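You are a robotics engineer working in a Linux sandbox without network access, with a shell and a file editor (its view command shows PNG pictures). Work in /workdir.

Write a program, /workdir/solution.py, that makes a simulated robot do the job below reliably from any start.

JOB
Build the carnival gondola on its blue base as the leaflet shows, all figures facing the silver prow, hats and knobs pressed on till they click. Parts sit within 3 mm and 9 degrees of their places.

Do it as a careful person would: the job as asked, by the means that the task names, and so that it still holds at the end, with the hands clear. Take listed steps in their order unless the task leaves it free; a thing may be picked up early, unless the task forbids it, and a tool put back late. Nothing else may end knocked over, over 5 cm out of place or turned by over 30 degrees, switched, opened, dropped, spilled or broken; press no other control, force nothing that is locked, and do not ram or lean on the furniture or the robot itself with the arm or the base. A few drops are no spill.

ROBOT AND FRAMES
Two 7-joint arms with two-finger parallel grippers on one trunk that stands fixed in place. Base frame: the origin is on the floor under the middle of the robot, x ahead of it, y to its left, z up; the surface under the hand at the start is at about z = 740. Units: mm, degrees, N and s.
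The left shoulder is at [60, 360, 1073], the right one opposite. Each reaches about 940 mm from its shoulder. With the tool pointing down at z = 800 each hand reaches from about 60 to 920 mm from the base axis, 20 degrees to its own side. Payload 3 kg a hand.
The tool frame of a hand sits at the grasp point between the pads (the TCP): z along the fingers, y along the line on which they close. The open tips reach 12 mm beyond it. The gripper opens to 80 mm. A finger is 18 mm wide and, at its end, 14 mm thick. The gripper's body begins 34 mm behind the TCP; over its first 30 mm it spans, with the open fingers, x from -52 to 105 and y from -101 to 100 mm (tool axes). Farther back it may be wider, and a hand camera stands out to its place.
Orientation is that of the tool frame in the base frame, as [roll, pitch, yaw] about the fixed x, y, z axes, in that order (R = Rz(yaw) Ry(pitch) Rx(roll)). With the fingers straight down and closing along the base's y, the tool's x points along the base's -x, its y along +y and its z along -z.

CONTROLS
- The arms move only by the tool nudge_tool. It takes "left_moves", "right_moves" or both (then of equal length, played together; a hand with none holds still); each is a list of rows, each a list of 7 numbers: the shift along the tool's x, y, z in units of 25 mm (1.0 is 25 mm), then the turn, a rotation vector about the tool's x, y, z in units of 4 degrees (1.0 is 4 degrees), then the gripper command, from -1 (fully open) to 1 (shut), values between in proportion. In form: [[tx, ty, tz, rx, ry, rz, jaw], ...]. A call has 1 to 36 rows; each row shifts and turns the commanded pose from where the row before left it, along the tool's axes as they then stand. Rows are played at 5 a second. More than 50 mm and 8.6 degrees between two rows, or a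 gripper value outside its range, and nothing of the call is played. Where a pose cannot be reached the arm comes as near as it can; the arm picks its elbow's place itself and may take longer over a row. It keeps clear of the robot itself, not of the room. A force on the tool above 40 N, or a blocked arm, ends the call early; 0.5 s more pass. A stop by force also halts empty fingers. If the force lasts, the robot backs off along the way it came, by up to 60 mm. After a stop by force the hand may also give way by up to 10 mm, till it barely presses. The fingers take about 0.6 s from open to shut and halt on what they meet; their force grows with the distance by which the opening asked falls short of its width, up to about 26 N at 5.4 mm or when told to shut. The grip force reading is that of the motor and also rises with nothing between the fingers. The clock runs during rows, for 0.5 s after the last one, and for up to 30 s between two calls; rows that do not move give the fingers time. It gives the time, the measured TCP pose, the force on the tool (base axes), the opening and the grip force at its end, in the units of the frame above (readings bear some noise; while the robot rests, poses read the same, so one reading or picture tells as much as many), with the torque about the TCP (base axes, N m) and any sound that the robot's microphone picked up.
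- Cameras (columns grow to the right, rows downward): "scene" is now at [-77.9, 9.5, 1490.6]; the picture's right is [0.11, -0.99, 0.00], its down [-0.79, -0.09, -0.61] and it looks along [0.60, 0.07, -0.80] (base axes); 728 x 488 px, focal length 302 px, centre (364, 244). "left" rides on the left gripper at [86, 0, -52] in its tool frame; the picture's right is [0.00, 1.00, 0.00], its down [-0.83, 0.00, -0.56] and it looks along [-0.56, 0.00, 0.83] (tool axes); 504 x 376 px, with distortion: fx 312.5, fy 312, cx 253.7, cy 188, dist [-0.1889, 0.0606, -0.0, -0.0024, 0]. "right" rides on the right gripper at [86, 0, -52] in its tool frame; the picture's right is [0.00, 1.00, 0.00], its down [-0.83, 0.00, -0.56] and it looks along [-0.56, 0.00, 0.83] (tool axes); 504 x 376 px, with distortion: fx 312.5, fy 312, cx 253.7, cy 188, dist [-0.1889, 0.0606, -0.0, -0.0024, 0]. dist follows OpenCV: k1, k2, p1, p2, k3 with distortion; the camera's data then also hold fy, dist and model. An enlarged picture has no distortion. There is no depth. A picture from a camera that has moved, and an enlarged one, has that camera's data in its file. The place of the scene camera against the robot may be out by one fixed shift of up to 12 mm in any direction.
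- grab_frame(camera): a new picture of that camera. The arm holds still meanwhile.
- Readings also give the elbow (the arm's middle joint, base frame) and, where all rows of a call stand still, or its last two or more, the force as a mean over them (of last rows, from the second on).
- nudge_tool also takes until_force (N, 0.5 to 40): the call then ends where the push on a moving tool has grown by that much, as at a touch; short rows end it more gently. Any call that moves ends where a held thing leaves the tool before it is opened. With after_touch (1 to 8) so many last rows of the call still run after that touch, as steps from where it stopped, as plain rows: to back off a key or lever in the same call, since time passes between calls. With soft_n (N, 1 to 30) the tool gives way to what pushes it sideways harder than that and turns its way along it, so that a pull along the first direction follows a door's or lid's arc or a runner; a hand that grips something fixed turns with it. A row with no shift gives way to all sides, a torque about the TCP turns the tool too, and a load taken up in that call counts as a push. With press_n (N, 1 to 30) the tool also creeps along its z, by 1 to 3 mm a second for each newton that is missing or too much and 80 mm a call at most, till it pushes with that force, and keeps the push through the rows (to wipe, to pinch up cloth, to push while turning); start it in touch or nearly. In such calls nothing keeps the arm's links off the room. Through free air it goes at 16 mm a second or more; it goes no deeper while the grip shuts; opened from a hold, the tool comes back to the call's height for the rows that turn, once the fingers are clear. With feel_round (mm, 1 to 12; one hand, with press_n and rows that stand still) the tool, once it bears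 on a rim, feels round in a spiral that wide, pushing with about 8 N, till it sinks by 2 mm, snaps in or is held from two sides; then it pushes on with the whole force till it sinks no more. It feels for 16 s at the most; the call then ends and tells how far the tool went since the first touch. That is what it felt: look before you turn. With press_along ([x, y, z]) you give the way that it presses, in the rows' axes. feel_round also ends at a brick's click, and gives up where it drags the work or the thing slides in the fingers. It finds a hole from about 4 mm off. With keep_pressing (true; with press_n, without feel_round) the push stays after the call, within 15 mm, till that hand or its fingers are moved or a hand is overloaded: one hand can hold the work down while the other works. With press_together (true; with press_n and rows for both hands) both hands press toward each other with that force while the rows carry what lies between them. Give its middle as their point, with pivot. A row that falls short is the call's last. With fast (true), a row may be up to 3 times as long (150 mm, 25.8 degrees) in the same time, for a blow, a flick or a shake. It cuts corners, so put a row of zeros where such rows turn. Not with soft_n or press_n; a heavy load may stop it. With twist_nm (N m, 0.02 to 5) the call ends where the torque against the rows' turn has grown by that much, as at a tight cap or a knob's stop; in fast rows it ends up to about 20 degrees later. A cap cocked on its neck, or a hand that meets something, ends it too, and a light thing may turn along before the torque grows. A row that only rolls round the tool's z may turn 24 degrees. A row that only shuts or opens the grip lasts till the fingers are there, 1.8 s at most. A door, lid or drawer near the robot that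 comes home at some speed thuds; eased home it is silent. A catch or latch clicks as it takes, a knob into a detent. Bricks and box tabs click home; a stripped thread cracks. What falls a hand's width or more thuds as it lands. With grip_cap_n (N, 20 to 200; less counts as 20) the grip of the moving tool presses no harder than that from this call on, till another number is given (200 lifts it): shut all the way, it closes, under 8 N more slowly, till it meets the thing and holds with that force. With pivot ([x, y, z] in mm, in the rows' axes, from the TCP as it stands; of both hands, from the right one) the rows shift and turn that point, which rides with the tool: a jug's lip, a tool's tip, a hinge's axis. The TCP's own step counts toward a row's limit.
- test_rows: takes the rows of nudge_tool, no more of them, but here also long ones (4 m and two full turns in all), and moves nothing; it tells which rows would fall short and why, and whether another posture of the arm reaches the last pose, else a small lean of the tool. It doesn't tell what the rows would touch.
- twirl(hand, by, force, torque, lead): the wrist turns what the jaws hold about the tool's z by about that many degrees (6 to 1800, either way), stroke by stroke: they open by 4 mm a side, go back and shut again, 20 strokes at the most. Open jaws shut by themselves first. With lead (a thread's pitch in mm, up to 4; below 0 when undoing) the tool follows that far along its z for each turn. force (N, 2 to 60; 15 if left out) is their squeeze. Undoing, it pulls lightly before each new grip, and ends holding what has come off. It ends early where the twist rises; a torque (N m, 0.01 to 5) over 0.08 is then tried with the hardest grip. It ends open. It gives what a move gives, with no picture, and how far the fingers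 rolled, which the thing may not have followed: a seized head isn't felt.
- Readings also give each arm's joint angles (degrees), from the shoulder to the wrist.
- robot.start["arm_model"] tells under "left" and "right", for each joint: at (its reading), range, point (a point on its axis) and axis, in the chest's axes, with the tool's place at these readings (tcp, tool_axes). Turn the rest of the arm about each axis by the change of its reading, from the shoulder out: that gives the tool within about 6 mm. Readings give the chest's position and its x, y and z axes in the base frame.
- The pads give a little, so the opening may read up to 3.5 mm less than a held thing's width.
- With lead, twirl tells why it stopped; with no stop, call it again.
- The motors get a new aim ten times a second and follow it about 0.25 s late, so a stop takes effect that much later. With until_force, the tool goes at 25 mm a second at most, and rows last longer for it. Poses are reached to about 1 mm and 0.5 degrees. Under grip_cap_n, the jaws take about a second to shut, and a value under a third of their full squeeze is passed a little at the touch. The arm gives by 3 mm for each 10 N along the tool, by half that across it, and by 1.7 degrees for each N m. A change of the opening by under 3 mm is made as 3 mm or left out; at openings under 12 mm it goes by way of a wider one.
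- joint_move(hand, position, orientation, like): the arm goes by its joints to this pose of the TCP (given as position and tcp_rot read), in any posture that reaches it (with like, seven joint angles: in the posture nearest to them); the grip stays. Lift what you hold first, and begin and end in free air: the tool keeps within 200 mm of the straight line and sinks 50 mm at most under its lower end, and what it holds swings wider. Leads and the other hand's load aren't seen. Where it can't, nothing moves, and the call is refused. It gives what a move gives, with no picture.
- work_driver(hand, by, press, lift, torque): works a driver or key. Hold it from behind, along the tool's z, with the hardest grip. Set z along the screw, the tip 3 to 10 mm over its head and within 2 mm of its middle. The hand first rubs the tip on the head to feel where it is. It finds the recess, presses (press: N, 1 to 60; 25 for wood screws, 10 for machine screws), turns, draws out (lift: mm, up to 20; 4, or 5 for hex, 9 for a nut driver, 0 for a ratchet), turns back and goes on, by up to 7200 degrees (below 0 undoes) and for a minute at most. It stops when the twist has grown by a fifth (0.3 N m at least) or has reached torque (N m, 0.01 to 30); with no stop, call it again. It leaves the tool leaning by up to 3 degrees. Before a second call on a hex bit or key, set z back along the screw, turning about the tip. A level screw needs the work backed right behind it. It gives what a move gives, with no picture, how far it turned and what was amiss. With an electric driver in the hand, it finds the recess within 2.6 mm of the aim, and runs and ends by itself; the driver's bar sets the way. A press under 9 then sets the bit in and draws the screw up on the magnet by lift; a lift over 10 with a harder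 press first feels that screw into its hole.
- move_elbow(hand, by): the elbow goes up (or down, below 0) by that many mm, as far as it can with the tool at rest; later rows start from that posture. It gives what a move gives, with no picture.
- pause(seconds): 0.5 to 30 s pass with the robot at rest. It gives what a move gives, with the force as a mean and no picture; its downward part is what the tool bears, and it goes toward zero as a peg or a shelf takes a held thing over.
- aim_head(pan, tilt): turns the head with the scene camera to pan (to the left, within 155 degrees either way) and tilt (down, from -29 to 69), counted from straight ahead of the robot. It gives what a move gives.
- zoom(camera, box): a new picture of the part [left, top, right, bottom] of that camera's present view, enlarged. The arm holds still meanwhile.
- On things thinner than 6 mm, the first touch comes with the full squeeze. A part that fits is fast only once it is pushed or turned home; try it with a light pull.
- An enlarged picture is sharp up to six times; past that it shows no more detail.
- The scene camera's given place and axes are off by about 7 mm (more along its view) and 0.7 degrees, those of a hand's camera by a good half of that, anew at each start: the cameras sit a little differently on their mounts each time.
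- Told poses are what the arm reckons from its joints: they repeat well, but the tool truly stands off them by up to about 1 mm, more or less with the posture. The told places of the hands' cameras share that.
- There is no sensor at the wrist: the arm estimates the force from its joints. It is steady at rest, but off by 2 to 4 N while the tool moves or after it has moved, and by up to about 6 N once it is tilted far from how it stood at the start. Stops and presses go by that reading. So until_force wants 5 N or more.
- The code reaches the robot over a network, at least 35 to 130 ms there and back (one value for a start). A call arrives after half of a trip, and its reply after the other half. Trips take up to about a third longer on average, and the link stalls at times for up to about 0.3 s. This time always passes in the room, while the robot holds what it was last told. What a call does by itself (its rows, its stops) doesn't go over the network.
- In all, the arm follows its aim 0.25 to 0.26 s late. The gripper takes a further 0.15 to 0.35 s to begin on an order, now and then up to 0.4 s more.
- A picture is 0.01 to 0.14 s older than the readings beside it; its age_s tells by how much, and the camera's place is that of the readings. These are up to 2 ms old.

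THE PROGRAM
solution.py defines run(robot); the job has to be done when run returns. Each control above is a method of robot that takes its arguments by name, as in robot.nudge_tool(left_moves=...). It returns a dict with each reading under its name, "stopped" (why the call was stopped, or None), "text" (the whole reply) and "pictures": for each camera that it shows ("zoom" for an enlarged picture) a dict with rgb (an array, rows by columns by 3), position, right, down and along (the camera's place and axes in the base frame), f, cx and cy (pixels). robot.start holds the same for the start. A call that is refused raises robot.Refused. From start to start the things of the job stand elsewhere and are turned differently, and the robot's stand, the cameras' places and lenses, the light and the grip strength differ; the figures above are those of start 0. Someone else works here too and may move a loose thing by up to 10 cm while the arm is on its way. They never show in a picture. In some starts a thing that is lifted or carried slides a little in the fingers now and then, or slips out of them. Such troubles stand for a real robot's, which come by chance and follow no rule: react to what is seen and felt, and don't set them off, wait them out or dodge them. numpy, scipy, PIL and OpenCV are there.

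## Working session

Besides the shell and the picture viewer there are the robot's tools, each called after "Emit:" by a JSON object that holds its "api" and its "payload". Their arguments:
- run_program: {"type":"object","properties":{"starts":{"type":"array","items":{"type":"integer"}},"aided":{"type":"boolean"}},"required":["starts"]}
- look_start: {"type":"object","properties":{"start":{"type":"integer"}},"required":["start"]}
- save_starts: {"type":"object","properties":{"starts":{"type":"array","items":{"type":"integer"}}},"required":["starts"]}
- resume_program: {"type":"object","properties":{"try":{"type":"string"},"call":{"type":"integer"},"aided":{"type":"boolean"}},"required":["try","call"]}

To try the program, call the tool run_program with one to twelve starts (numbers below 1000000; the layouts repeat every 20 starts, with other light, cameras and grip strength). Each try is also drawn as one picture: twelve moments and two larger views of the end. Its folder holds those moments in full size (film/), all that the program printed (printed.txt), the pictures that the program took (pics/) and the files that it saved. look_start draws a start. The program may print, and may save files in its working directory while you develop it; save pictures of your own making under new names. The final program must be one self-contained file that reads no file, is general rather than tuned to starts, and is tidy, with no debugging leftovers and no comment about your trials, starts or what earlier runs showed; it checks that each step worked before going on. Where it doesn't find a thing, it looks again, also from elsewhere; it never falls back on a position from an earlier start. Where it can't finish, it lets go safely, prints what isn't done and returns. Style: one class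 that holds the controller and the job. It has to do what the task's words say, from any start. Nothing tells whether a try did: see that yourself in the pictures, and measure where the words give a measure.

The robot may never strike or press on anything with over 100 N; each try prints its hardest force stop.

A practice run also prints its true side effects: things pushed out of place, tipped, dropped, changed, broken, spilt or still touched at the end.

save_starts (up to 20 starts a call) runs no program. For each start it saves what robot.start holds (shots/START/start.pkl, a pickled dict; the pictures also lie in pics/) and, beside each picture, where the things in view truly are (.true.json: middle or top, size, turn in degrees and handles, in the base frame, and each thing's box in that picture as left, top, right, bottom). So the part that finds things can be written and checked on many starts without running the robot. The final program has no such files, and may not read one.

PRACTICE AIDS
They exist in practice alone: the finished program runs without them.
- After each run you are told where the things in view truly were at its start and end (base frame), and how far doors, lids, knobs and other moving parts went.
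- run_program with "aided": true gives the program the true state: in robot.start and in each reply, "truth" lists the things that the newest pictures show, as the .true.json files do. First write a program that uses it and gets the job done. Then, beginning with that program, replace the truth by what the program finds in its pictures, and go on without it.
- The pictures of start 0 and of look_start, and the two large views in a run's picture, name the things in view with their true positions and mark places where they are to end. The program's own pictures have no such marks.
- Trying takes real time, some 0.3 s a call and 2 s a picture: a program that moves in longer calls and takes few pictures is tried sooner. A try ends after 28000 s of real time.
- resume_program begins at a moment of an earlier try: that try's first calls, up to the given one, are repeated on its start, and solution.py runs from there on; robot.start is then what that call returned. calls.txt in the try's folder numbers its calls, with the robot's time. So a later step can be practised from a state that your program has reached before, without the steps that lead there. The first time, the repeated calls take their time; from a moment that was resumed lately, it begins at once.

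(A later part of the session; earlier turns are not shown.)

```bash
cd /workdir && cat src/4_arm.py
```

```text
# -------------------------------------------------------------------------------------------- arms
# These functions take many poses, or many rows of joint angles, at once.

DOWN = np.diag([-1.0, 1.0, -1.0, 1.0])
MOUNT = frame(np.array([[0, 1, 0], [-0.8271, 0, -0.56205], [-0.56205, 0, 0.8271]]).T, (86.4, 0, -52.1))


def make_arm(model, chest):
    axes = unit(model["axis"]) @ chest[:3, :3].T
    skews = np.cross(np.eye(3), axes[:, None])
    tool = chest @ frame(Rotation.from_matrix(np.transpose(model["tool_axes"])).as_matrix(), model["tcp"])
    return Record(zero=np.radians(model["at"]), limits=np.radians(model["range"]), axes=axes, skews=skews,
                  squares=skews @ skews, points=apply(chest, model["point"]), tool=tool)


def times(matrices, vectors):
    return (matrices @ vectors[..., None])[..., 0]


def forward(arm, joints):
    """The tool's poses, and a point on each joint's axis with its direction."""
    change = (joints - arm.zero)[..., None, None]
    links = np.tile(np.eye(4), (len(joints), 7, 1, 1))
    links[..., :3, :3] += np.sin(change) * arm.skews + (1 - np.cos(change)) * arm.squares
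    links[..., :3, 3] = arm.points - times(links[..., :3, :3], arm.points)
    for k in range(1, 7):
        links[:, k] = links[:, k - 1] @ links[:, k]
    turns = links[..., :3, :3]
    return links[:, 6] @ arm.tool, times(turns, arm.points) + links[..., :3, 3], times(turns, arm.axes)


def strain(arm, joints):
    """How far each joint is from where it is at ease: upper arm unrolled, all well inside their ranges."""
    low, high = arm.limits.T
    return 4 * (joints - np.clip(joints, low + 0.4, high - 0.4)) + joints * [0, 0, 1, 0, 0.15, 0, 0]


def postures(arm, poses, joints=None):
    """Joint angles that reach the poses with the elbow up, and how awkward they are (infinite if out of reach)."""
    poses = np.asarray(poses)
    low, high = arm.limits.T + [[0.1], [-0.1]]
    low[3] = np.radians(36)

    def miss(tools):
        turns = Rotation.from_matrix(poses[:, :3, :3] @ tools[:, :3, :3].swapaxes(1, 2)).as_rotvec()
        return np.c_[(poses[:, :3, 3] - tools[:, :3, 3]) / 300, turns]

    ease = 0.3 if joints is None else 0.0
    if joints is None:
        wrists = poses[:, :3, 3] - 200 * poses[:, :3, 2] - arm.points[0]
        joints = np.tile([0, 0.2, 0, 2.0, 0, 0.95, -0.8], (len(poses), 1))
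        joints[:, 0] = np.arctan2(wrists[:, 1], wrists[:, 0]) * np.sign(arm.axes[0, 2])
        tools, _, axes = forward(arm, joints)
        joints[:, 6] += (miss(tools)[:, 3:] * axes[:, 6]).sum(1)
    for step in range(28):
        joints = np.clip(joints, low, high)
        tools, points, axes = forward(arm, joints)
        error = miss(tools)
        slopes = np.concatenate([np.cross(axes, tools[:, None, :3, 3] - points) / 300, axes], 2)
        change = -strain(arm, joints) * ease * (step < 18)
        rest = error - times(slopes.swapaxes(1, 2), change)
        change += (slopes @ np.linalg.solve(slopes.swapaxes(1, 2) @ slopes + 1e-3 * np.eye(6), rest[..., None]))[..., 0]
        joints = joints + change / np.maximum(1.0, np.abs(change).max(1, keepdims=True) / 0.5)
    awkward = (strain(arm, joints) ** 2).sum(1) + 0.04 * (joints[:, 6] - arm.limits[6].mean()) ** 2
    awkward += 6 * np.maximum(1.0 - joints[:, 3], 0) ** 2 + 2 * np.maximum(0.3 - joints[:, 5], 0) ** 2
    centres, radii = arm_balls(arm, joints)
    from_other_foot = (np.linalg.norm(centres[..., :2] - arm.points[0, :2] * [1, -1], axis=2) - radii).min(1)
    possible = (np.abs(error).max(1) < 2e-3) & (np.abs(joints[:, 2]) < 1.1) & (from_other_foot > 155)
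    return joints, np.where(possible, awkward, np.inf)


def headroom(arm, pose, joints):
    """How far an arm can lift its tool straight up from a pose."""
    rises = np.arange(0, 500, 10)
    _, awkward = postures(arm, [shift(z=rise + 10) @ pose for rise in rises], np.tile(joints, (len(rises), 1)))
    return rises[np.argmax(np.r_[np.isinf(awkward[:-1]), True])]


def crossing(arm, ends, seeds, level, stride):
    """A way between two poses whose steps keep to a level if they can: their poses and postures, and all postures passed."""
    (first, last), _ = postures(arm, ends, np.array(seeds))
    length = max(gap(*ends)[0], 90 * np.abs(last - first).max())
    count = 1 + max(int(length / stride), 2 * (ends[:, 2, 3].min() < level - 1))
    seeds = np.linspace(first, last, count + 1)
    poses = forward(arm, seeds)[0]
    straight = poses.copy()
    straight[:, :3, 3] = np.maximum(np.linspace(*ends[:, :3, 3], count + 1), [-np.inf, -np.inf, level])
    poses[[0, -1]] = straight[[0, -1]] = ends
    joints, awkward = postures(arm, straight, seeds)
    reached = np.isfinite(awkward)
    poses[reached], seeds[reached] = straight[reached], joints[reached]
    return poses, seeds, np.vstack([np.linspace(a, b, 3 + int(length / count / 18)) for a, b in zip(seeds, seeds[1:])])


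def arm_balls(arm, joints):
    """Centres and radii of balls that enclose the arm and, last of all, the hand."""
    tools, points, axes = forward(arm, joints)
    shoulder, upper, elbow, wrist, flange = points[:, [0, 2, 3, 4, 6]].swapaxes(0, 1)
    back, outward, up = np.sign(arm.points[0, 1]) * axes[:, 4:].swapaxes(0, 1)
    balls = [(shoulder, 100), ((shoulder + upper) / 2, 80), (upper, 90), (elbow, 105), (wrist + 270 * back, 70),
             (wrist + 180 * back - 15 * outward, 75), (wrist + 90 * back - 65 * outward, 65), (wrist, 60),
             (wrist - 75 * outward, 65), (flange + 150 * up, 58), (flange + 95 * up, 60)]
    for x, y, z, radius in ((0, 40, -130, 58), (0, -40, -130, 58), (0, 0, -65, 58), (0, 68, -67, 50),
                            (0, -68, -67, 50), (85, 0, -66, 32), (0, 36, -12, 36), (0, -36, -12, 36)):
        balls.append((tools[:, :3] @ [x, y, z, 1.0], radius))
    return np.stack([centre for centre, _ in balls], 1), np.array([radius for _, radius in balls])


def arm_gaps(arm, joints, other_arm, other_joints, with_hands=True):
    """The room that each posture leaves to the other arm; that between the two hands may be left out."""
    centres, radii = arm_balls(arm, joints)
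    others, other_radii = arm_balls(other_arm, np.atleast_2d(other_joints))
    gaps = np.linalg.norm(centres[:, :, None] - others[:, None], axis=3) - radii[:, None] - other_radii
    if not with_hands:
        gaps[:, 11:, 11:] = np.inf
    return gaps.min((1, 2))


def behind_arm(arm, joints, eye, point):
    """Whether an arm, its hand left out, stands between an eye and a point."""
    (centres,), radii = arm_balls(arm, joints[None])
    return np.any(np.linalg.norm(np.linspace(eye, point, 20)[:, None] - centres[:11], axis=2) < radii[:11])


# --------------------------------------------------------------------------------------- clearance
# A relief gives the height of things over each square mm of the table. What lies above it is clear,
# and so is the way straight up from there.

RELIEF_CORNER, RELIEF_SIZE = np.array([0, -800]), np.array([1200, 1600])


def relief_patch(body):
    """The corner and the heights of the relief of one body."""
    triangles = apply(body.pose, body.mesh.corners)[body.mesh.faces]
    normals = body.mesh.normals @ body.pose[:3, :3].T
    corner = np.floor(triangles[..., :2].min((0, 1))).astype(int) - 32
    heights = np.zeros(np.ceil(triangles[..., :2].max((0, 1))).astype(int) + 33 - corner, np.float32)
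    for triangle, normal in zip(triangles - [*corner, 0], normals):
        if normal[2] > 0.02:
            cells = np.round(triangle[:, :2]).astype(np.int32)
            low, high = cells.min(0), cells.max(0) + 1
            inside = cv2.fillConvexPoly(np.zeros(high - low, np.uint8), (cells - low)[:, ::-1], 1)
            x, y = np.ogrid[low[0]:high[0], low[1]:high[1]]
            z = (normal @ triangle[0] - normal[0] * x - normal[1] * y) / normal[2]
            window = heights[low[0]:high[0], low[1]:high[1]]
            window[:] = np.maximum(window, inside * z.clip(triangle[:, 2].min(), triangle[:, 2].max()))
    return corner, heights


def relief(bodies, margin, floor):
    """The relief of the bodies over a floor, each widened by a margin."""
    heights = np.full(RELIEF_SIZE, floor, np.float32)
    disc = (np.hypot(*np.mgrid[-margin:margin + 1, -margin:margin + 1]) < margin + 0.3).astype(np.uint8)
    for body in bodies:
        if getattr(body, "patch_pose", None) is not body.pose:
            body.patch_corner, bare = relief_patch(body)
            body.patch_pose, body.patches = body.pose, {0: bare}
        if margin not in body.patches:
            body.patches[margin] = cv2.dilate(body.patches[0], disc)
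        patch, start = body.patches[margin], body.patch_corner - RELIEF_CORNER
        low, high = np.maximum(start, 0), np.minimum(start + patch.shape, RELIEF_SIZE)
        if np.all(high > low):
            window = heights[tuple(map(slice, low, high))]
            np.maximum(window, patch[tuple(map(slice, low - start, high - start))], out=window)
    return heights


def height_at(heights, points):
    x, y = (np.clip((points[..., k] - (RELIEF_CORNER[k] - 0.5)).astype(np.int32), 0, RELIEF_SIZE[k] - 1) for k in (0, 1))
    return heights[x, y]


def sunk(heights, poses, points):
    """How deep the points, taken to each of the poses, dip into a relief; below 0 they are clear by so much."""
    clouds = (apply(pose, points) for pose in poses)
    return np.array([(height_at(heights, cloud) - cloud[:, 2]).max() for cloud in clouds])


def arm_sunk(heights, arm, joints):
    centres, radii = arm_balls(arm, joints)
    spokes = np.r_[circle(0.8, -0.6, sides=8), [-UP]]
    cloud = centres[:, 3:11, None] + radii[3:11, None, None] * spokes
    return (height_at(heights, cloud) - cloud[..., 2]).max((1, 2))


def probes(shape, spacing):
    """Points along the sharp edges of a mesh and over its faces."""
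    edges = shape.corners[shape.edges[shape.sharp]]
    along = [np.linspace(a, b, 2 + int(np.linalg.norm(b - a) / spacing)) for a, b in edges]
    return np.unique(np.vstack([shape.skin, shape.corners, *along]).round(1), axis=0)


def finger_poses(width):
    return [turn(z=side) @ shift(y=width / 2) for side in (0, 180)]


@functools.lru_cache
def finger_probes(width):
    return np.vstack([apply(pose, FINGER_PROBES) for pose in finger_poses(width)])


def fingers_apart(one, other):
    """Whether the fingertips of two hands that both hold a part keep out of each other's way."""
    x, y, z = np.abs(apply(shift(z=-3) @ one.hold @ inv(other.hold), finger_probes(other.grip.width)[::3])).T
    return not np.any((x < 12) & (z < 12) & (y > one.grip.width / 2 - 3) & (y < one.grip.width / 2 + 25))


def hands_gap(one, other):
    """The least room between two hands that both hold a part, while either of them opens and draws back."""
    def cloud(plan, spares, backs):
        points = np.vstack([PALM_PROBES, *(finger_probes(plan.grip.width + spare) for spare in spares)])
        return np.vstack([apply(inv(plan.hold) @ shift(z=-back), points) for back in backs])

    trees = [(KDTree(cloud(staying, [0], [0])), leaving) for staying, leaving in ((one, other), (other, one))]
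    return min(tree.query(cloud(leaving, (0, SPARE), (0, 10, 25)), distance_upper_bound=16)[0].min() for tree, leaving in trees)


SPARE = 16
FINGER_PROBES, PALM_PROBES = probes(FINGER, 2.5), probes(PALM, 7)
```

```bash
cd /workdir && awk '/PLAN first knob direct right 595|PLAN first knob/{f=1} f' runs/026_start116/log.txt | cut -c1-260 | head -70
```

```text
PLAN first knob direct right 5.6 40 40 tilts [22, 68] call 595
   pregrasp 0.95 [-0.11  0.19  0.83]
   grip 13.2 14 [-0.    5.5  -0.29  0.07  0.31  0.41]
   size_up 0.38 [0.21 0.46 0.36 0.  ] moved [-0.35  3.09  2.97  0.71  5.61 -0.25] drift [-0.59 -2.13 -1.49] rel [ 0.04  2.06 28.7   0.69  5.9  -0.  ] par [ 0.3   1.16 -0.05  0.02 -0.26  0.27]
Trouble: the first knob does not sit in the fingers as it should
   # 624 nudge_tool ["stopped in row 15 (right hand): the force on the tool changed by as much as was asked; the commanded pose now lies on the row's line, as far along as the tool got"]
   inspect first knob 2 1.15 [467.77 233.73 760.31 103.08 -46.37   9.46] 
PLAN first knob direct left 4.82 34 34 tilts [45, 68] call 634
Trouble: maximum recursion depth exceeded
   inspect first knob 2 1.13 [467.68 233.76 760.31 104.29 -43.4    7.33] 
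PLAN first knob direct left 5.83 34 34 tilts [45, 68] call 641
   pregrasp 1.19 [-0.69  0.32  1.07]
   grip 13.2 14 [ 0.3  -0.29 -0.2  -0.15  0.03 -0.04]
   size_up 1.02 [0.78 0.82 0.11 0.67] moved [-0.5  -0.95  0.26 -0.18  0.23 -0.23] drift [-1.29  0.96 -0.12] rel [-1.02  0.09 22.54  0.8   0.75 -0.  ] par [-0.7  -0.81  2.99 -0.85  0.62 -2.19]
   size_up 1.07 [0.81 0.86 0.09 0.78] moved [ 0.11  0.84  0.17  0.22 -0.1  -0.29] drift [-1.18  1.07 -0.36] rel [ 1.54 -1.2  13.4  -0.52 -0.21  0.  ] par [ 1.16  1.11  1.92 -0.52 -0.1  -1.72]
   # 668 nudge_tool ["stopped in row 14 (left hand): the force on the tool changed by as much as was asked; the commanded pose now lies on the row's line, as far along as the tool got"]
   in 7.55 [-7.23  1.52 -2.29 -0.19  0.06  0.04] [-2.8, -0.5, 2.9]
   size_up 1.02 [0.8  0.79 0.13 0.39] moved [-0.12 -0.4   0.   -0.39  0.07  0.11] drift [-0.67  0.35 -0.26] rel [-2.36  3.66 23.14 -0.58  0.05  0.  ] par [-1.13 -1.26 -0.42 -0.57 -0.3  -2.22]
   size_up 1.04 [0.82 0.8  0.15 0.45] moved [ 0.06  0.13  0.09  0.12  0.04 -0.  ] drift [-0.95  0.64 -0.58] rel [-0.46 -0.36 13.55  0.82  0.35 -0.  ] par [ 0.1  -0.34 -2.03 -0.94  0.37 -3.87]
   # 678 nudge_tool ["stopped in row 10 (left hand): the force on the tool changed by as much as was asked; the commanded pose now lies on the row's line, as far along as the tool got"]
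   in 11.88 [-10.7   -1.    -5.15   0.34  -0.16  -0.18] [-1.8, -0.6, 3.3]
   size_up 1.01 [0.8  0.76 0.14 0.75] moved [-0.09  0.08 -0.05 -0.18 -0.22  0.41] drift [-1.16 -3.27  0.85] rel [ 0.53  2.66 14.46  0.17  0.07 -0.  ] par [-3.16 -0.12  3.98 -1.39  0.44 -0.09]
   size_up 1.02 [0.83 0.75 0.16 0.75] moved [ 0.04 -0.02  0.09  0.35  0.09  0.18] drift [-0.91 -2.31  0.67] rel [-0.58 -0.17 11.62  0.51 -0.64  0.  ] par [-2.71 -0.01  4.12 -1.02  0.45 -0.54]
   in 2.31 [-2.48  0.14 -0.03 -0.31 -0.05  0.2 ] [-4.2, 0.6, 9.7]
   # 689 nudge_tool ['heard: thud']
   size_up 0.05 [0.15 0.18 0.18 0.72] moved [-2.67 -0.27 -0.21 -9.1   6.08 -0.14] drift [-1.19 -0.15 -0.06] rel [ -2.12   0.13  -0.82 -10.51   5.78   0.  ] par [-3.27  0.41  4.71 -0.35 -0.83 -2.3 ]
   NOT DONE first knob 2.37 12.0 t 1062.8
   inspect first knob 2 0.14 [ 580.91  -35.1   853.89  -13.63 -116.6  -121.36] 
   inspect first knob 3 0.1 [581.29 -28.24 850.     0.47   1.67  -5.79] 
   spot first knob [0.5  0.18 0.18 0.25 0.18 0.45 0.67 0.34 0.19 0.23]
   inspect first knob 2 0.77 [ 524.11 -148.21  811.14    3.12   -1.35  -86.48] 
   inspect first knob 3 0.62 [ 524.21 -148.45  810.9     2.24   -2.    -57.02] 
PLAN first knob direct right 4.46 40 34 tilts [30, 60] call 728
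   pregrasp 1.2 [-0.36  3.11  1.36]
   grip 13.2 14 [ 0.78 -0.13 -0.    0.02 -0.17 -0.21]
   size_up 1.03 [0.78 0.83 0.81 0.16] moved [-0.68 -0.7   0.01 -0.18 -0.07 -0.32] drift [ 0.27 -0.87 -0.73] rel [ 2.64  1.78 25.4  -1.04  0.35  0.  ] par [ 2.03  1.84 -0.15 -0.96  0.62 -0.  ]
   size_up 1.05 [0.81 0.86 0.85 0.15] moved [ 0.07  0.14  0.17 -0.08 -0.05  0.17] drift [ 0.29 -0.37 -0.63] rel [ 0.95 -0.02 13.35 -0.64  0.24  0.  ] par [ 2.29  1.95 -0.49 -1.22  0.77  1.21]
   # 755 nudge_tool ["stopped in row 13 (right hand): the force on the tool changed by as much as was asked; the commanded pose now lies on the row's line, as far along as the tool got"]
   in 5.88 [-4.82 -0.41 -3.31  0.   -0.25 -0.16] [-0.2, -0.3, 3.2]
   size_up 1.05 [0.85 0.85 0.7  0.15] moved [-0.29 -0.33  0.39 -3.99  3.62  0.59] drift [-0.81 -1.8  -0.94] rel [-1.35 -2.28 22.07 -5.11  4.    0.  ] par [ 0.73 -0.22 -0.71 -2.45  1.23 -0.86]
   size_up 1.04 [0.85 0.83 0.76 0.13] moved [-0.03  0.09  0.21  0.05  0.06  0.71] drift [-0.23 -1.01 -0.5 ] rel [ 0.48  0.38 12.15  0.37 -0.22 -0.  ] par [ 1.15  0.52 -0.1  -2.22  1.36  2.53]
   # 765 nudge_tool ["stopped in row 13 (right hand): the force on the tool changed by as much as was asked; the commanded pose now lies on the row's line, as far along as the tool got"]
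   in 5.84 [-4.99 -0.17 -3.11  0.07  0.12 -0.25] [-1.5, -0.7, 1.8]
   size_up 0.93 [0.71 0.75 0.8  0.14] moved [-0.52 -0.71  0.22 -5.17  4.51  0.2 ] drift [ 0.28 -0.44 -0.58] rel [ 0.49 -0.43 21.31 -4.61  4.29  0.  ] par [ 1.83  1.44  0.13 -1.6   1.23 -1.61]
   size_up 1.03 [0.78 0.84 0.81 0.14] moved [-0.08  0.01  0.14 -0.03 -0.15 -0.82] drift [ 0.48 -0.3  -0.56] rel [ 0.38 -0.68 12.59 -0.55  0.11  0.  ] par [ 1.85  1.28  0.24 -2.06  1.58 -4.  ]
   # 775 nudge_tool ["stopped in row 13 (right hand): the force on the tool changed by as much as was asked; the commanded pose now lies on the row's line, as far along as the tool got"]
   in 5.54 [-4.31 -0.25 -3.43 -0.04 -0.19  0.16] [0.8, -0.8, 2.3]
   size_up 1.04 [0.81 0.85 0.67 0.11] moved [-0.07 -0.33  0.14 -3.52  3.56  0.57] drift [-0.63 -1.79 -0.66] rel [-0.52 -1.54 20.59 -4.14  4.04 -0.  ] par [ 1.08  0.61  0.66 -2.6   2.48 -1.71]
   size_up 1.04 [0.82 0.84 0.69 0.12] moved [-0.06 -0.04  0.   -0.07  0.14  0.16] drift [-0.31 -1.32 -0.75] rel [ 1.08  0.32 12.02 -2.92  2.5   0.  ] par [ 1.28  0.97  0.81 -5.44  5.18 -2.07]
   # 785 nudge_tool ["stopped in row 14 (right hand): the force on the tool changed by as much as was asked; the commanded pose now lies on the row's line, as far along as the tool got"]
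   in 4.51 [-2.52  0.38 -3.87 -0.18  0.25  0.05] [-0.6, -0.9, 1.2]
Trouble: the first knob does not go in
   inspect first knob 2 1.11 [461.48 221.78 750.43   0.03  -0.02  13.04] 
PLAN first knob direct right 0.49 34 34 tilts [0, 1] call 806
   pregrasp 1.13 [ 0.4  -0.84  1.01]
   grip 12.9 14 [-0.01 -0.24 -0.05  0.1   0.05 -0.06]
   size_up 0.99 [0.82 0.74 0.25 0.64] moved [ 0.25  0.57 -0.58 -0.38 -0.07  0.88] drift [ 0.94 -1.06 -0.67] rel [ 1.7  -2.68 25.66 -3.23 -1.65 -0.  ] par [ 3.84  3.16 -0.09  2.4  -2.42  0.17]
   size_up 0.96 [0.82 0.73 0.71 0.72] moved [ 0.07  0.04  0.09 -0.18  0.05  0.06] drift [ 1.31 -1.44 -1.13] rel [ 1.57 -0.81 12.22  2.07  1.33  0.  ] par [ 4.66  4.44  0.31  0.36 -0.75  1.97]
   in 1.27 [-0.38  0.04 -1.27  0.14 -0.05 -0.01] [3.0, -1.2, 5.5]
   size_up 1.02 [0.69 0.83 0.61 0.67] moved [ 0.25 -0.36  1.88  0.08 -0.18  0.45] drift [ 0.49 -0.71 -0.05] rel [ 0.52 -0.41  2.17  0.57  0.36 -0.  ] par [ 4.64  4.68  0.01 -0.28 -0.42  1.62]
   DONE first knob 2.30 0.7 t 1395.7
   touch right [-0.29  0.   -0.34  0.2   0.    0.1 ] [1.8, -1.8, 2.6]
   press 12 False [-0.72 -1.23  0.56  0.3  -0.2   0.1 ] [1.5, -2.1, 12.0]
   # 842 nudge_tool ['heard: snap']
   press 19 True [-1.26 -0.15  1.86  0.4  -0.4   0.1 ] [1.8, -2.0, 19.6]
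PLAN second knob haul right 3.7 40 34 tilts [20, 20] call 843
   pregrasp 0.62 [0.3  3.41 1.81]
   grip 13.9 14 [-0.06 -0.26 -0.95  0.23  0.04  0.  ]
   # 860 nudge_tool ["stopped in row 3 (right hand): the force on the tool changed by as much as was asked; the commanded pose now lies on the row's line, as far along as the tool got"]
   inspect second knob 2 0.38 [ 459.18  253.32  763.86   19.53 -170.77   -4.11] 
```

```bash
cd /workdir && awk '/PLAN first knob/{f=1} f' runs/026_start119/log.txt | cut -c1-260 | head -24; grep -n "knob" runs/026_start119/log.txt | head -6 | cut -c1-200; cat dev/ev_route.py; cat dev/rp.py; cat dev/t.py
```

```text
PLAN first knob direct right 7.43 40 34 tilts [37, 53] call 646
Trouble: no clear way
   inspect first knob 2 1.08 [ 388.24 -365.62  756.37   39.44  -81.14  -17.54] 
PLAN first knob direct right 8.52 40 34 tilts [37, 53] call 659
Trouble: no clear way
   inspect first knob 2 1.15 [ 388.01 -365.97  756.38   40.46  -80.95  -18.24] 
PLAN first knob direct right 9.55 40 34 tilts [37, 53] call 666
Trouble: no clear way
   inspect first knob 2 1.11 [ 388.17 -365.73  756.39   38.29  -81.73  -16.07] 
PLAN first knob direct right 10.52 40 34 tilts [37, 53] call 672
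Trouble: no clear way
   inspect first knob 2 1.11 [ 388.37 -365.87  756.42   35.32  -82.99  -12.86] 
PLAN first knob direct right 11.54 40 34 tilts [37, 53] call 684
Trouble: no clear way
   inspect first knob 2 1.09 [ 388.48 -365.86  756.42   33.35  -83.66  -10.81] 
PLAN first knob direct right 12.52 40 34 tilts [37, 53] call 692
Trouble: no clear way
   inspect first knob 2 1.05 [ 388.68 -365.6   756.39   30.64  -84.34   -7.98] 
PLAN first knob direct right 13.44 40 34 tilts [37, 53] call 700
Trouble: no clear way
   inspect first knob 2 1.07 [ 388.53 -365.6   756.43   34.34  -83.43  -11.86] 
PLAN first knob direct right 14.58 40 34 tilts [38, 53] call 708
Trouble: no clear way
PLAN second knob direct right 3.59 34 34 tilts [30, 60] call 709
17:   spot first knob [0.65 0.44 0.42 0.65 0.66 0.11 0.1  0.1  0.12 0.11]
18:   spot second knob [0.44 0.27 0.41 0.14 0.22 0.11 0.1  0.1  0.12 0.11]
32:   inspect first knob 2 1.02 [ 387.64 -364.49  756.4    42.67  -79.39  -20.91] 
33:   inspect second knob 2 1.09 [ 498.39 -301.11  756.37   79.89  -42.03   15.15] 
165:PLAN first knob direct right 7.43 40 34 tilts [37, 53] call 646
167:   inspect first knob 2 1.08 [ 388.24 -365.62  756.37   39.44  -81.14  -17.54] 
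import os
os.environ['OMP_NUM_THREADS']=os.environ['OPENBLAS_NUM_THREADS']='1'
exec(open('/workdir/dev/t.py').read())
j,(part,)=snap('/tmp/snap/025_start106/0723_choose_secondknob.pkl')
def put(h,T):
    h.aim=T; j.reading=dict(j.reading); j.reading[h.name+'_joint angles']=np.degrees(postures(h.arm,[T])[0][0]); j.reading[h.name+'_position']=T[:3,3]; j.reading[h.name+'_tcp_rot']=Rotation.from_matrix(T[:3,:3]).as_euler('xyz',degrees=True)
rest=lambda h:shift(240,np.sign(h.arm.points[0,1])*660,j.table+340)@DOWN
for h in j.hands: put(h,rest(h)); print('rest headroom',headroom(h.arm,h.aim,j.joints(h)))
plan=j.plan_direct(part); h=plan.hand; put(h,shift(z=40)@part.pose@inv(plan.hold)); h.load,h.hold=part,plan.hold
t=time.time(); r=j.route(h,plan.goal@shift(z=25)@inv(plan.hold)); print(time.time()-t)
for p,q in zip(r.poses,r.joints): print(p[:3,3].round(),np.degrees(q).round())
h.load=None
for h in j.hands: put(h,rest(h))
P0=part.pose
for x in (240,280,330):
    row=[]
    for y in range(-450,560,100):
        part.pose=shift(x-middle_of(body_at(part,P0))[0],y-middle_of(body_at(part,P0))[1],0)@P0; part.pose=shift(z=sunk(j.ground(part),[part.pose],part.mesh.corners)[0])@part.pose
        n=sum(len(j.viewpoints(h,middle_of(part),(30,45,62,78),(280,380))) for h in j.hands)
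        plan=j.plan_direct(part); k='d'
        if not plan: plan=j.plan_clear(part); k='c'
        s='-'
        if plan:
            h=plan.hand; T=part.pose@inv(plan.hold); a=j.route(h,shift(z=30)@T); put(h,shift(z=40)@T); h.load,h.hold=part,plan.hold
            b=j.route(h,shift(z=25)@plan.goal@inv(plan.hold)); s='%s%s%s%d'%(k,'ya'[not a],'yb'[not b],headroom(h.arm,T,postures(h.arm,[T])[0][0])//10); h.load=None; put(h,rest(h))
        row.append('%3d %-6s'%(n,s))
    print(x,*row,flush=True)
"""python dev/rp.py RUN names.. : replays a run with its own solution.py; pickles state+arguments of those methods/functions to /tmp/snap/RUN/.
name! = only when it raises; name+ = also keep the pictures taken inside (third entry); part views are dropped unless name*"""
import os,sys,pickle,copy,shutil
os.environ['OMP_NUM_THREADS']=os.environ['OPENBLAS_NUM_THREADS']='1'
exec(open('/workdir/dev/t.py').read())
run=sys.argv[1]; out='/tmp/snap/'+run; os.makedirs(out,exist_ok=True); os.chdir(out)
G={'__name__':'sol'}; exec(compile(open('/workdir/runs/%s/solution.py'%run).read(),'sol','exec'),G); G['SHOW']=lambda *a:None
r=Replay(run); j=G['GondolaBuilder'](r)
class Null(list):
    def append(s,x): pass
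if not any('+' in n for n in sys.argv[2:]): r.seen=Null()
only,todo=G['CASES'].get(int(run.split('start')[-1]),(None,{})); G['sabotage'](j,todo)
if only:
    _add=j.add; j.add=lambda p:_add(p) if p.name in only else None
if '_recognise' not in G:
    _m=open('/workdir/dev/main.py').read(); exec(_m[_m.index('_recognise=recognise'):_m.index('def run(')].replace("'packed'","'tones'"),G)
def dump(a,full):
    keep=[(p,p.views) for p in j.parts if hasattr(p,'views')]
    for p,_ in keep:
        if not (full and any(p is x or p is getattr(x,'part',0) for x in a)): p.views=[]
    s=pickle.dumps(({k:v for k,v in j.__dict__.items() if k!='robot' and not callable(v)},a))
    for p,v in keep: p.views=v
    return s
def hook(name,flags,f):
    def g(*a):
        nm=[getattr(getattr(x,'part',x),'name') for x in a if isinstance(getattr(getattr(x,'part',x),'name',0),str)]
        path='%04d_%s_%s.pkl'%(r.n,name,'_'.join(nm[:2]).replace(' ','')); s=dump(a,'*' in flags); k=len(r.seen)
        if '!' not in flags: open(path,'wb').write(s)
        try: return f(*a)
        except Exception: open(path,'wb').write(s); raise
        finally:
            if '+' in flags: pickle.dump(r.seen[k:],open(path+'.calls','wb'))
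    return g
for n in sys.argv[2:]:
    m=n.rstrip('!+*')
    if m in G: G[m]=hook(m,n,G[m])
    else: setattr(j,m,hook(m,n,getattr(j,m)))
so=sys.stdout; sys.stdout=open('log.txt','w')
try: j.build()
except End as e: print(e,file=so)
except Exception as e: print('exc',e,file=so)
import os,sys,pickle,glob,time,json
import numpy as np, cv2
np.set_printoptions(precision=2,suppress=True,linewidth=200)
for _f in sorted(glob.glob('/workdir/src/*.py')): exec(compile(open(_f).read(),_f,'exec'))
def told(p):
    return frame(Rotation.from_matrix(np.array([p['right'],p['down'],p['along']]).T).as_matrix(),p['position'])
def toolpose(st,h): return frame(Rotation.from_euler('xyz',st[h+'_tcp_rot'],degrees=True).as_matrix(),st[h+'_position'])
def pv(T): return np.r_[T[:3,3],np.degrees(Rotation.from_matrix(T[:3,:3]).as_rotvec())]
def draw(v,bodies,others=(),sc=1,flip=True,label='',gain=1.0,n=500):
    im=cv2.resize(np.clip(v.rgb[:,:,::-1]*float(gain),0,255).astype(np.uint8),None,fx=sc,fy=sc,interpolation=cv2.INTER_CUBIC)
    for b in bodies:
        P,px,nr=outline(v,b,n)
        for p in ((px+.5)*sc-.5).round().astype(int): im[p[1],p[0]]=(0,255,0)
    if flip: im=np.ascontiguousarray(im[::-1,::-1])
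    cv2.putText(im,label,(3,12),0,0.45,(0,255,255),1)
    return im
def sheet(ims,cols,out='/tmp/m.png'):
    h=max(i.shape[0] for i in ims); w=max(i.shape[1] for i in ims)
    M=np.zeros((-(-len(ims)//cols)*h,min(cols,len(ims))*w,3),np.uint8)
    for k,i in enumerate(ims): M[k//cols*h:k//cols*h+i.shape[0],k%cols*w:k%cols*w+i.shape[1]]=i
    cv2.imwrite(out,M)
def rect(v,T,xr,yr,s,grid=10,gain=1.3):
    """picture laid on the xy plane of T, y up"""
    X,Y=np.meshgrid(np.arange(xr[0],xr[1],1/s),np.arange(yr[1],yr[0],-1/s))
    px=project(v,apply(T,np.dstack([X,Y,0*X]))).astype(np.float32)
    im=np.clip(cv2.remap(v.rgb.astype(np.float32),px,None,cv2.INTER_CUBIC)[:,:,::-1]*gain,0,255).astype(np.uint8).copy()
    if grid:
        for x in range(int(np.ceil(xr[0]/grid))*grid,int(xr[1]),grid):
            cv2.putText(im,str(x),(int((x-xr[0])*s)-6,10),0,.33,(0,255,255),1)
            for y in range(int(np.ceil(yr[0]/grid))*grid,int(yr[1]),grid): cv2.drawMarker(im,(round((x-xr[0])*s),round((yr[1]-y)*s)),(0,255,0),0,3)
        for y in range(int(np.ceil(yr[0]/grid))*grid,int(yr[1]),grid): cv2.putText(im,str(y),(0,int((yr[1]-y)*s)+3),0,.33,(0,255,255),1)
    return im

def calls(run):
    f=open('/workdir/runs/%s/rec.pkl'%run,'rb')
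    while True:
        try: name,kw,o=pickle.load(f)
        except Exception: return
        if isinstance(o,dict): o['pictures']={k:dict(p,rgb=cv2.imdecode(p['rgb'],1)) for k,p in o['pictures'].items()}
        yield name,kw,o
class End(BaseException): pass
class Replay:
    class Refused(Exception): pass
    def __init__(s,run): s.it=calls(run); s.start=next(s.it)[2]; s.n=0; s.seen=[]
    def __getattr__(s,name):
        def call(**kw):
            s.n+=1
            try: n,k,o=next(s.it)
            except StopIteration: raise End('log over at %d %s'%(s.n,name))
            if n!=name: raise End('diverged at %d: %s, log has %s'%(s.n,name,n))
            s.seen.append((n,k,o))
            if isinstance(o,str): raise s.Refused(o)
            s.last=o; return o
        return call
def RUN(k): return '010_start0' if k==0 else '011_start%d'%k if k<11 else '012_start%d'%k
def data(k): return pickle.load(open('/workdir/runs/%s/data.pkl'%RUN(k),'rb'))
TN={'gondola hull':'hull','red seat':'seat','pink lady figure':'lady','purple gentleman figure':'gentleman','striped gondolier figure':'gondolier','silver prow comb':'comb','gold stern curl':'curl','wooden oar':'oar','little lantern':'lantern','red striped pole':'red pole','blue striped pole':'blue pole','straw hat':'straw hat','black hat':'black hat','gold knob':'first knob'}
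def mkview(d,scene=()): return make_view(d['rgb'],d['camera'],d['f'],d['centre'],scene,tools=d['tools'])
def ready(k,V=None):
    """builder after get_ready, replayed from the collection run"""
    r=Replay(RUN(k)); j=GondolaBuilder(r); j.travel=lambda *a,**kw:None; it=r.it
    def skip():
        for c in it:
            if c[0]=='joint_move' or (c[0]=='nudge_tool' and np.abs(np.array(list(c[1].values())[0])[:,:6]).max()>1e-6): j.note(c[2]); continue
            yield c
    r.it=skip(); pic=j.picture
    if V is not None: j.picture=lambda *a:(V.append(pic(*a)),V[-1])[1]
    j.get_ready(); return j
def SHOW(*a): pass
def snap(path):
    st,a=pickle.load(open(path,'rb')); j=GondolaBuilder.__new__(GondolaBuilder); j.__dict__.update(st); j.robot=r=Replay.__new__(Replay); r.n=0; r.seen=[]
    r.it=iter(pickle.load(open(path+'.calls','rb')) if os.path.exists(path+'.calls') else []); return j,a
def thumb(v,bodies=(),w=460,h=345,**kw): return draw(v,bodies,sc=min(w/v.size[0],h/v.size[1]),**kw)
```

```bash
cd /workdir && (python dev/rp.py 026_start119 choose 'travel!' > /tmp/rp119.txt 2>&1 &) ; (python dev/rp.py 026_start116 choose pick > /tmp/rp116.txt 2>&1 &) ; ls runs/026_start116/show | tail -42 | tr '\n' ' '; grep -n -A8 "PLAN red pole\|PLAN blue pole" runs/026_start116/log.txt | cut -c1-250
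```

```text
041_oar.png 042_oar.png 043_oar.png 044_oar.png 045_redpole.png 046_redpole.png 047_redpole.png 048_redpole.png 049_bluepole.png 050_bluepole.png 051_bluepole.png 052_bluepole.png 053_firstknob.png 054_firstknob.png 055_firstknob.png 056_firstknob.png 057_firstknob.png 058_firstknob.png 059_firstknob.png 060_firstknob.png 061_firstknob.png 062_firstknob.png 063_firstknob.png 064_firstknob.png 065_firstknob.png 066_firstknob.png 067_firstknob.png 068_firstknob.png 069_firstknob.png 070_firstknob.png 071_firstknob.png 072_firstknob.png 073_firstknob.png 074_firstknob.png 075_firstknob.png 076_secondknob.png 077_hull.png 078_lantern.png 079_lantern.png 080_lantern.png 081_lantern.png 082_lantern.png 128:PLAN red pole direct right 0.01 31 31 tilts [0, 0] call 525
129-   pregrasp 1.14 [0.01 0.24 0.76]
130-   grip 10.9 11 [-0.05 -0.51 -0.36  0.02  0.07  0.19]
131-   size_up 1.10 [0.66 0.74 0.71 0.7  0.85 0.94 0.91 0.94] moved [-0.13 -0.72 -0.16 -0.12  0.18  3.92] drift [ 0.74 -0.59 -0.65] rel [-0.55  0.07 31.66  0.3   0.18  0.  ] par [-0.18  0.39  0.7   0.18 -0.07 -0.08]
132-   size_up 1.11 [0.68 0.73 0.7  0.72 0.81 0.93 0.9  0.93] moved [-0.12  0.05 -0.13  0.01  0.07  6.46] drift [ 0.86 -0.98 -1.09] rel [ 0.36 -0.11 19.87 -0.09 -0.04 -0.  ] par [ 0.04  0.12  0.66 -0.   -0.14 -0.03]
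133-   in -0.53 [-0.29 -0.06  0.53  0.08 -0.03 -0.2 ] [2.6, -1.4, 1.0]
134-   size_up 1.05 [0.63 0.73 0.69 0.61 0.83 0.92 0.84 0.82] moved [-0.22  0.12 -0.64 -0.04  0.45 -1.61] drift [ 0.88 -1.09 -1.25] rel [-0.07 -0.04 -0.77 -0.2   0.12 -0.  ] par [ 0.09 -0.08  0.79 -0.31 -0.34 -0.07]
135-   DONE red pole 0.78 0.2 t 833.2
136:PLAN blue pole direct right 0.04 31 31 tilts [0, 0] call 561
137-   pregrasp 1.16 [0.13 0.18 0.8 ]
138-   grip 10.6 11 [-0.   -0.02  0.14  0.16 -0.07 -0.14]
139-   size_up 1.08 [0.64 0.72 0.71 0.76 0.84 0.93 0.81 0.83] moved [ 0.02 -0.45 -0.34 -0.32  0.    3.61] drift [ 1.22 -0.7  -0.11] rel [-0.04 -0.72 31.94 -0.13  0.05 -0.  ] par [-0.26  0.37  0.84  0.22 -0.02 -0.03]
140-   size_up 1.09 [0.65 0.74 0.73 0.71 0.77 0.93 0.79 0.84] moved [-0.16 -0.13  0.19 -0.04  0.02 -3.3 ] drift [ 1.6  -1.05 -0.64] rel [ 0.76 -0.12 20.15 -0.17 -0.14 -0.  ] par [-0.11  0.13  0.82 -0.06 -0.09 -0.05]
141-   in 0.05 [-0.04 -0.15 -0.05  0.22  0.13  0.2 ] [2.0, -0.7, 0.3]
142-   size_up 1.08 [0.61 0.74 0.72 0.72 0.75 0.92 0.74 0.69] moved [-0.28 -0.78 -0.49 -0.33  0.    8.36] drift [ 2.02 -1.75 -0.87] rel [-0.12 -0.62 -0.56 -0.25 -0.19 -0.  ] par [ 0.15 -0.01  0.88 -0.18 -0.29 -0.05]
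143-   DONE blue pole 0.74 0.3 t 878.8
144-PLAN first knob direct right 5.6 40 40 tilts [22, 68] call 595
```

```bash
cd /workdir && cat dev/cl.py; python dev/cl.py 026_start116 right 594 634 | cut -c1-200
```

```text
"""python dev/cl.py RUN hand first last : calls of a run"""
import pickle,sys,numpy as np
run,h,a,b=sys.argv[1:5]; f=open('/workdir/runs/%s/rec.pkl'%run,'rb')
for i in range(int(b)+1):
    n,k,o=pickle.load(f)
    if i>=int(a) and n!='zoom':
        w=k.get('hand') or ','.join('%s%d'%(x[0],len(v)) for x,v in k.items() if 'moves' in x)
        print(i,n[:5],w,*([o] if isinstance(o,str) else [o[h+'_position'],o[h+'_wrist_force'],o[h+'_width'],o[h+'_gripper_force'],*([np.round(o[h+'_joint angles']).astype(int)] if len(sys.argv)>5 else [])]))
596 nudge r2 [580.9, -109.9, 870.5] [2.1, -0.7, -0.5] 39.6 0.0
597 nudge r2 [581.3, -109.8, 906.3] [1.1, -1.2, 0.7] 39.6 0.1
598 joint right [561.0, -381.8, 904.8] [2.0, -1.2, 1.3] 39.6 0.0
599 nudge r10 [560.7, -381.9, 795.1] [1.2, -1.1, 3.2] 39.6 0.1
600 pause  [561.0, -381.9, 794.8] [0.8, -1.0, 2.7] 39.6 0.0
602 nudge r11 [560.8, -381.7, 765.8] [0.9, -0.1, 1.8] 39.6 0.0
603 nudge r2 [561.2, -387.2, 766.1] [2.4, -11.3, 1.7] 13.2 28.9
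604 nudge r9 [561.0, -382.1, 805.7] [2.4, -1.6, 0.0] 12.9 29.0
605 joint left [560.9, -381.7, 805.9] [2.1, -1.4, 0.6] 12.9 28.7
606 joint left [560.9, -381.6, 806.0] [2.1, -1.5, 1.0] 12.9 28.6
607 joint left [561.1, -381.8, 806.0] [1.7, -1.2, 1.3] 12.9 29.0
608 nudge r7 [560.2, -382.3, 905.7] [0.9, -0.7, 0.6] 12.9 29.0
609 joint right [565.0, -263.0, 905.7] [0.4, -0.7, 2.6] 12.9 29.1
610 joint right [570.6, -144.8, 905.1] [2.5, 1.0, 1.3] 12.9 29.1
611 joint right [575.0, -26.2, 905.0] [2.8, -1.2, 2.9] 12.9 29.4
612 nudge r2 [574.9, -26.6, 891.0] [3.7, -1.0, 2.3] 12.9 29.0
613 joint left [574.9, -26.9, 890.9] [3.8, -0.8, 2.2] 12.9 29.0
614 joint left [574.9, -26.6, 890.7] [2.8, -0.8, 2.4] 12.9 29.2
615 joint left [574.8, -26.2, 890.7] [2.6, -0.8, 2.1] 12.9 29.1
616 pause  [574.7, -26.1, 890.9] [2.6, -0.8, 2.2] 12.9 29.2
619 nudge r1 [574.8, -26.2, 896.5] [3.6, -0.8, 1.5] 12.9 29.3
620 joint right [536.9, 60.5, 895.8] [2.1, 0.1, 0.1] 12.9 28.7
621 joint right [498.4, 148.4, 896.0] [1.3, -1.4, 0.3] 12.9 29.1
622 joint right [459.8, 235.9, 895.8] [1.2, -1.1, 1.3] 12.9 28.8
623 nudge r9 [459.7, 236.7, 791.3] [1.4, -0.6, -0.2] 12.9 28.2
624 nudge r15 [459.4, 236.6, 767.2] [0.2, -1.3, 0.4] 12.9 29.2
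625 nudge r2 [459.3, 236.6, 767.1] [0.4, -1.1, 0.1] 29.0 0.1
626 nudge r7 [459.5, 237.1, 795.4] [1.2, -0.7, -0.8] 29.0 0.1
627 nudge r1 [459.4, 236.7, 821.0] [1.3, -0.2, -0.8] 29.0 0.2
628 joint right [482.2, 168.9, 932.7] [1.3, 0.2, -0.1] 29.0 0.1
629 nudge r2 [482.1, 168.9, 932.2] [1.5, 0.1, -0.5] 79.5 0.0
630 pause  [482.1, 168.9, 932.2] [1.5, 0.0, -0.6] 79.5 0.1
632 joint right [507.1, 276.4, 931.5] [2.0, -0.7, 0.0] 79.5 0.0
633 pause  [507.1, 276.4, 931.8] [2.0, -0.6, 0.0] 79.5 0.1
```

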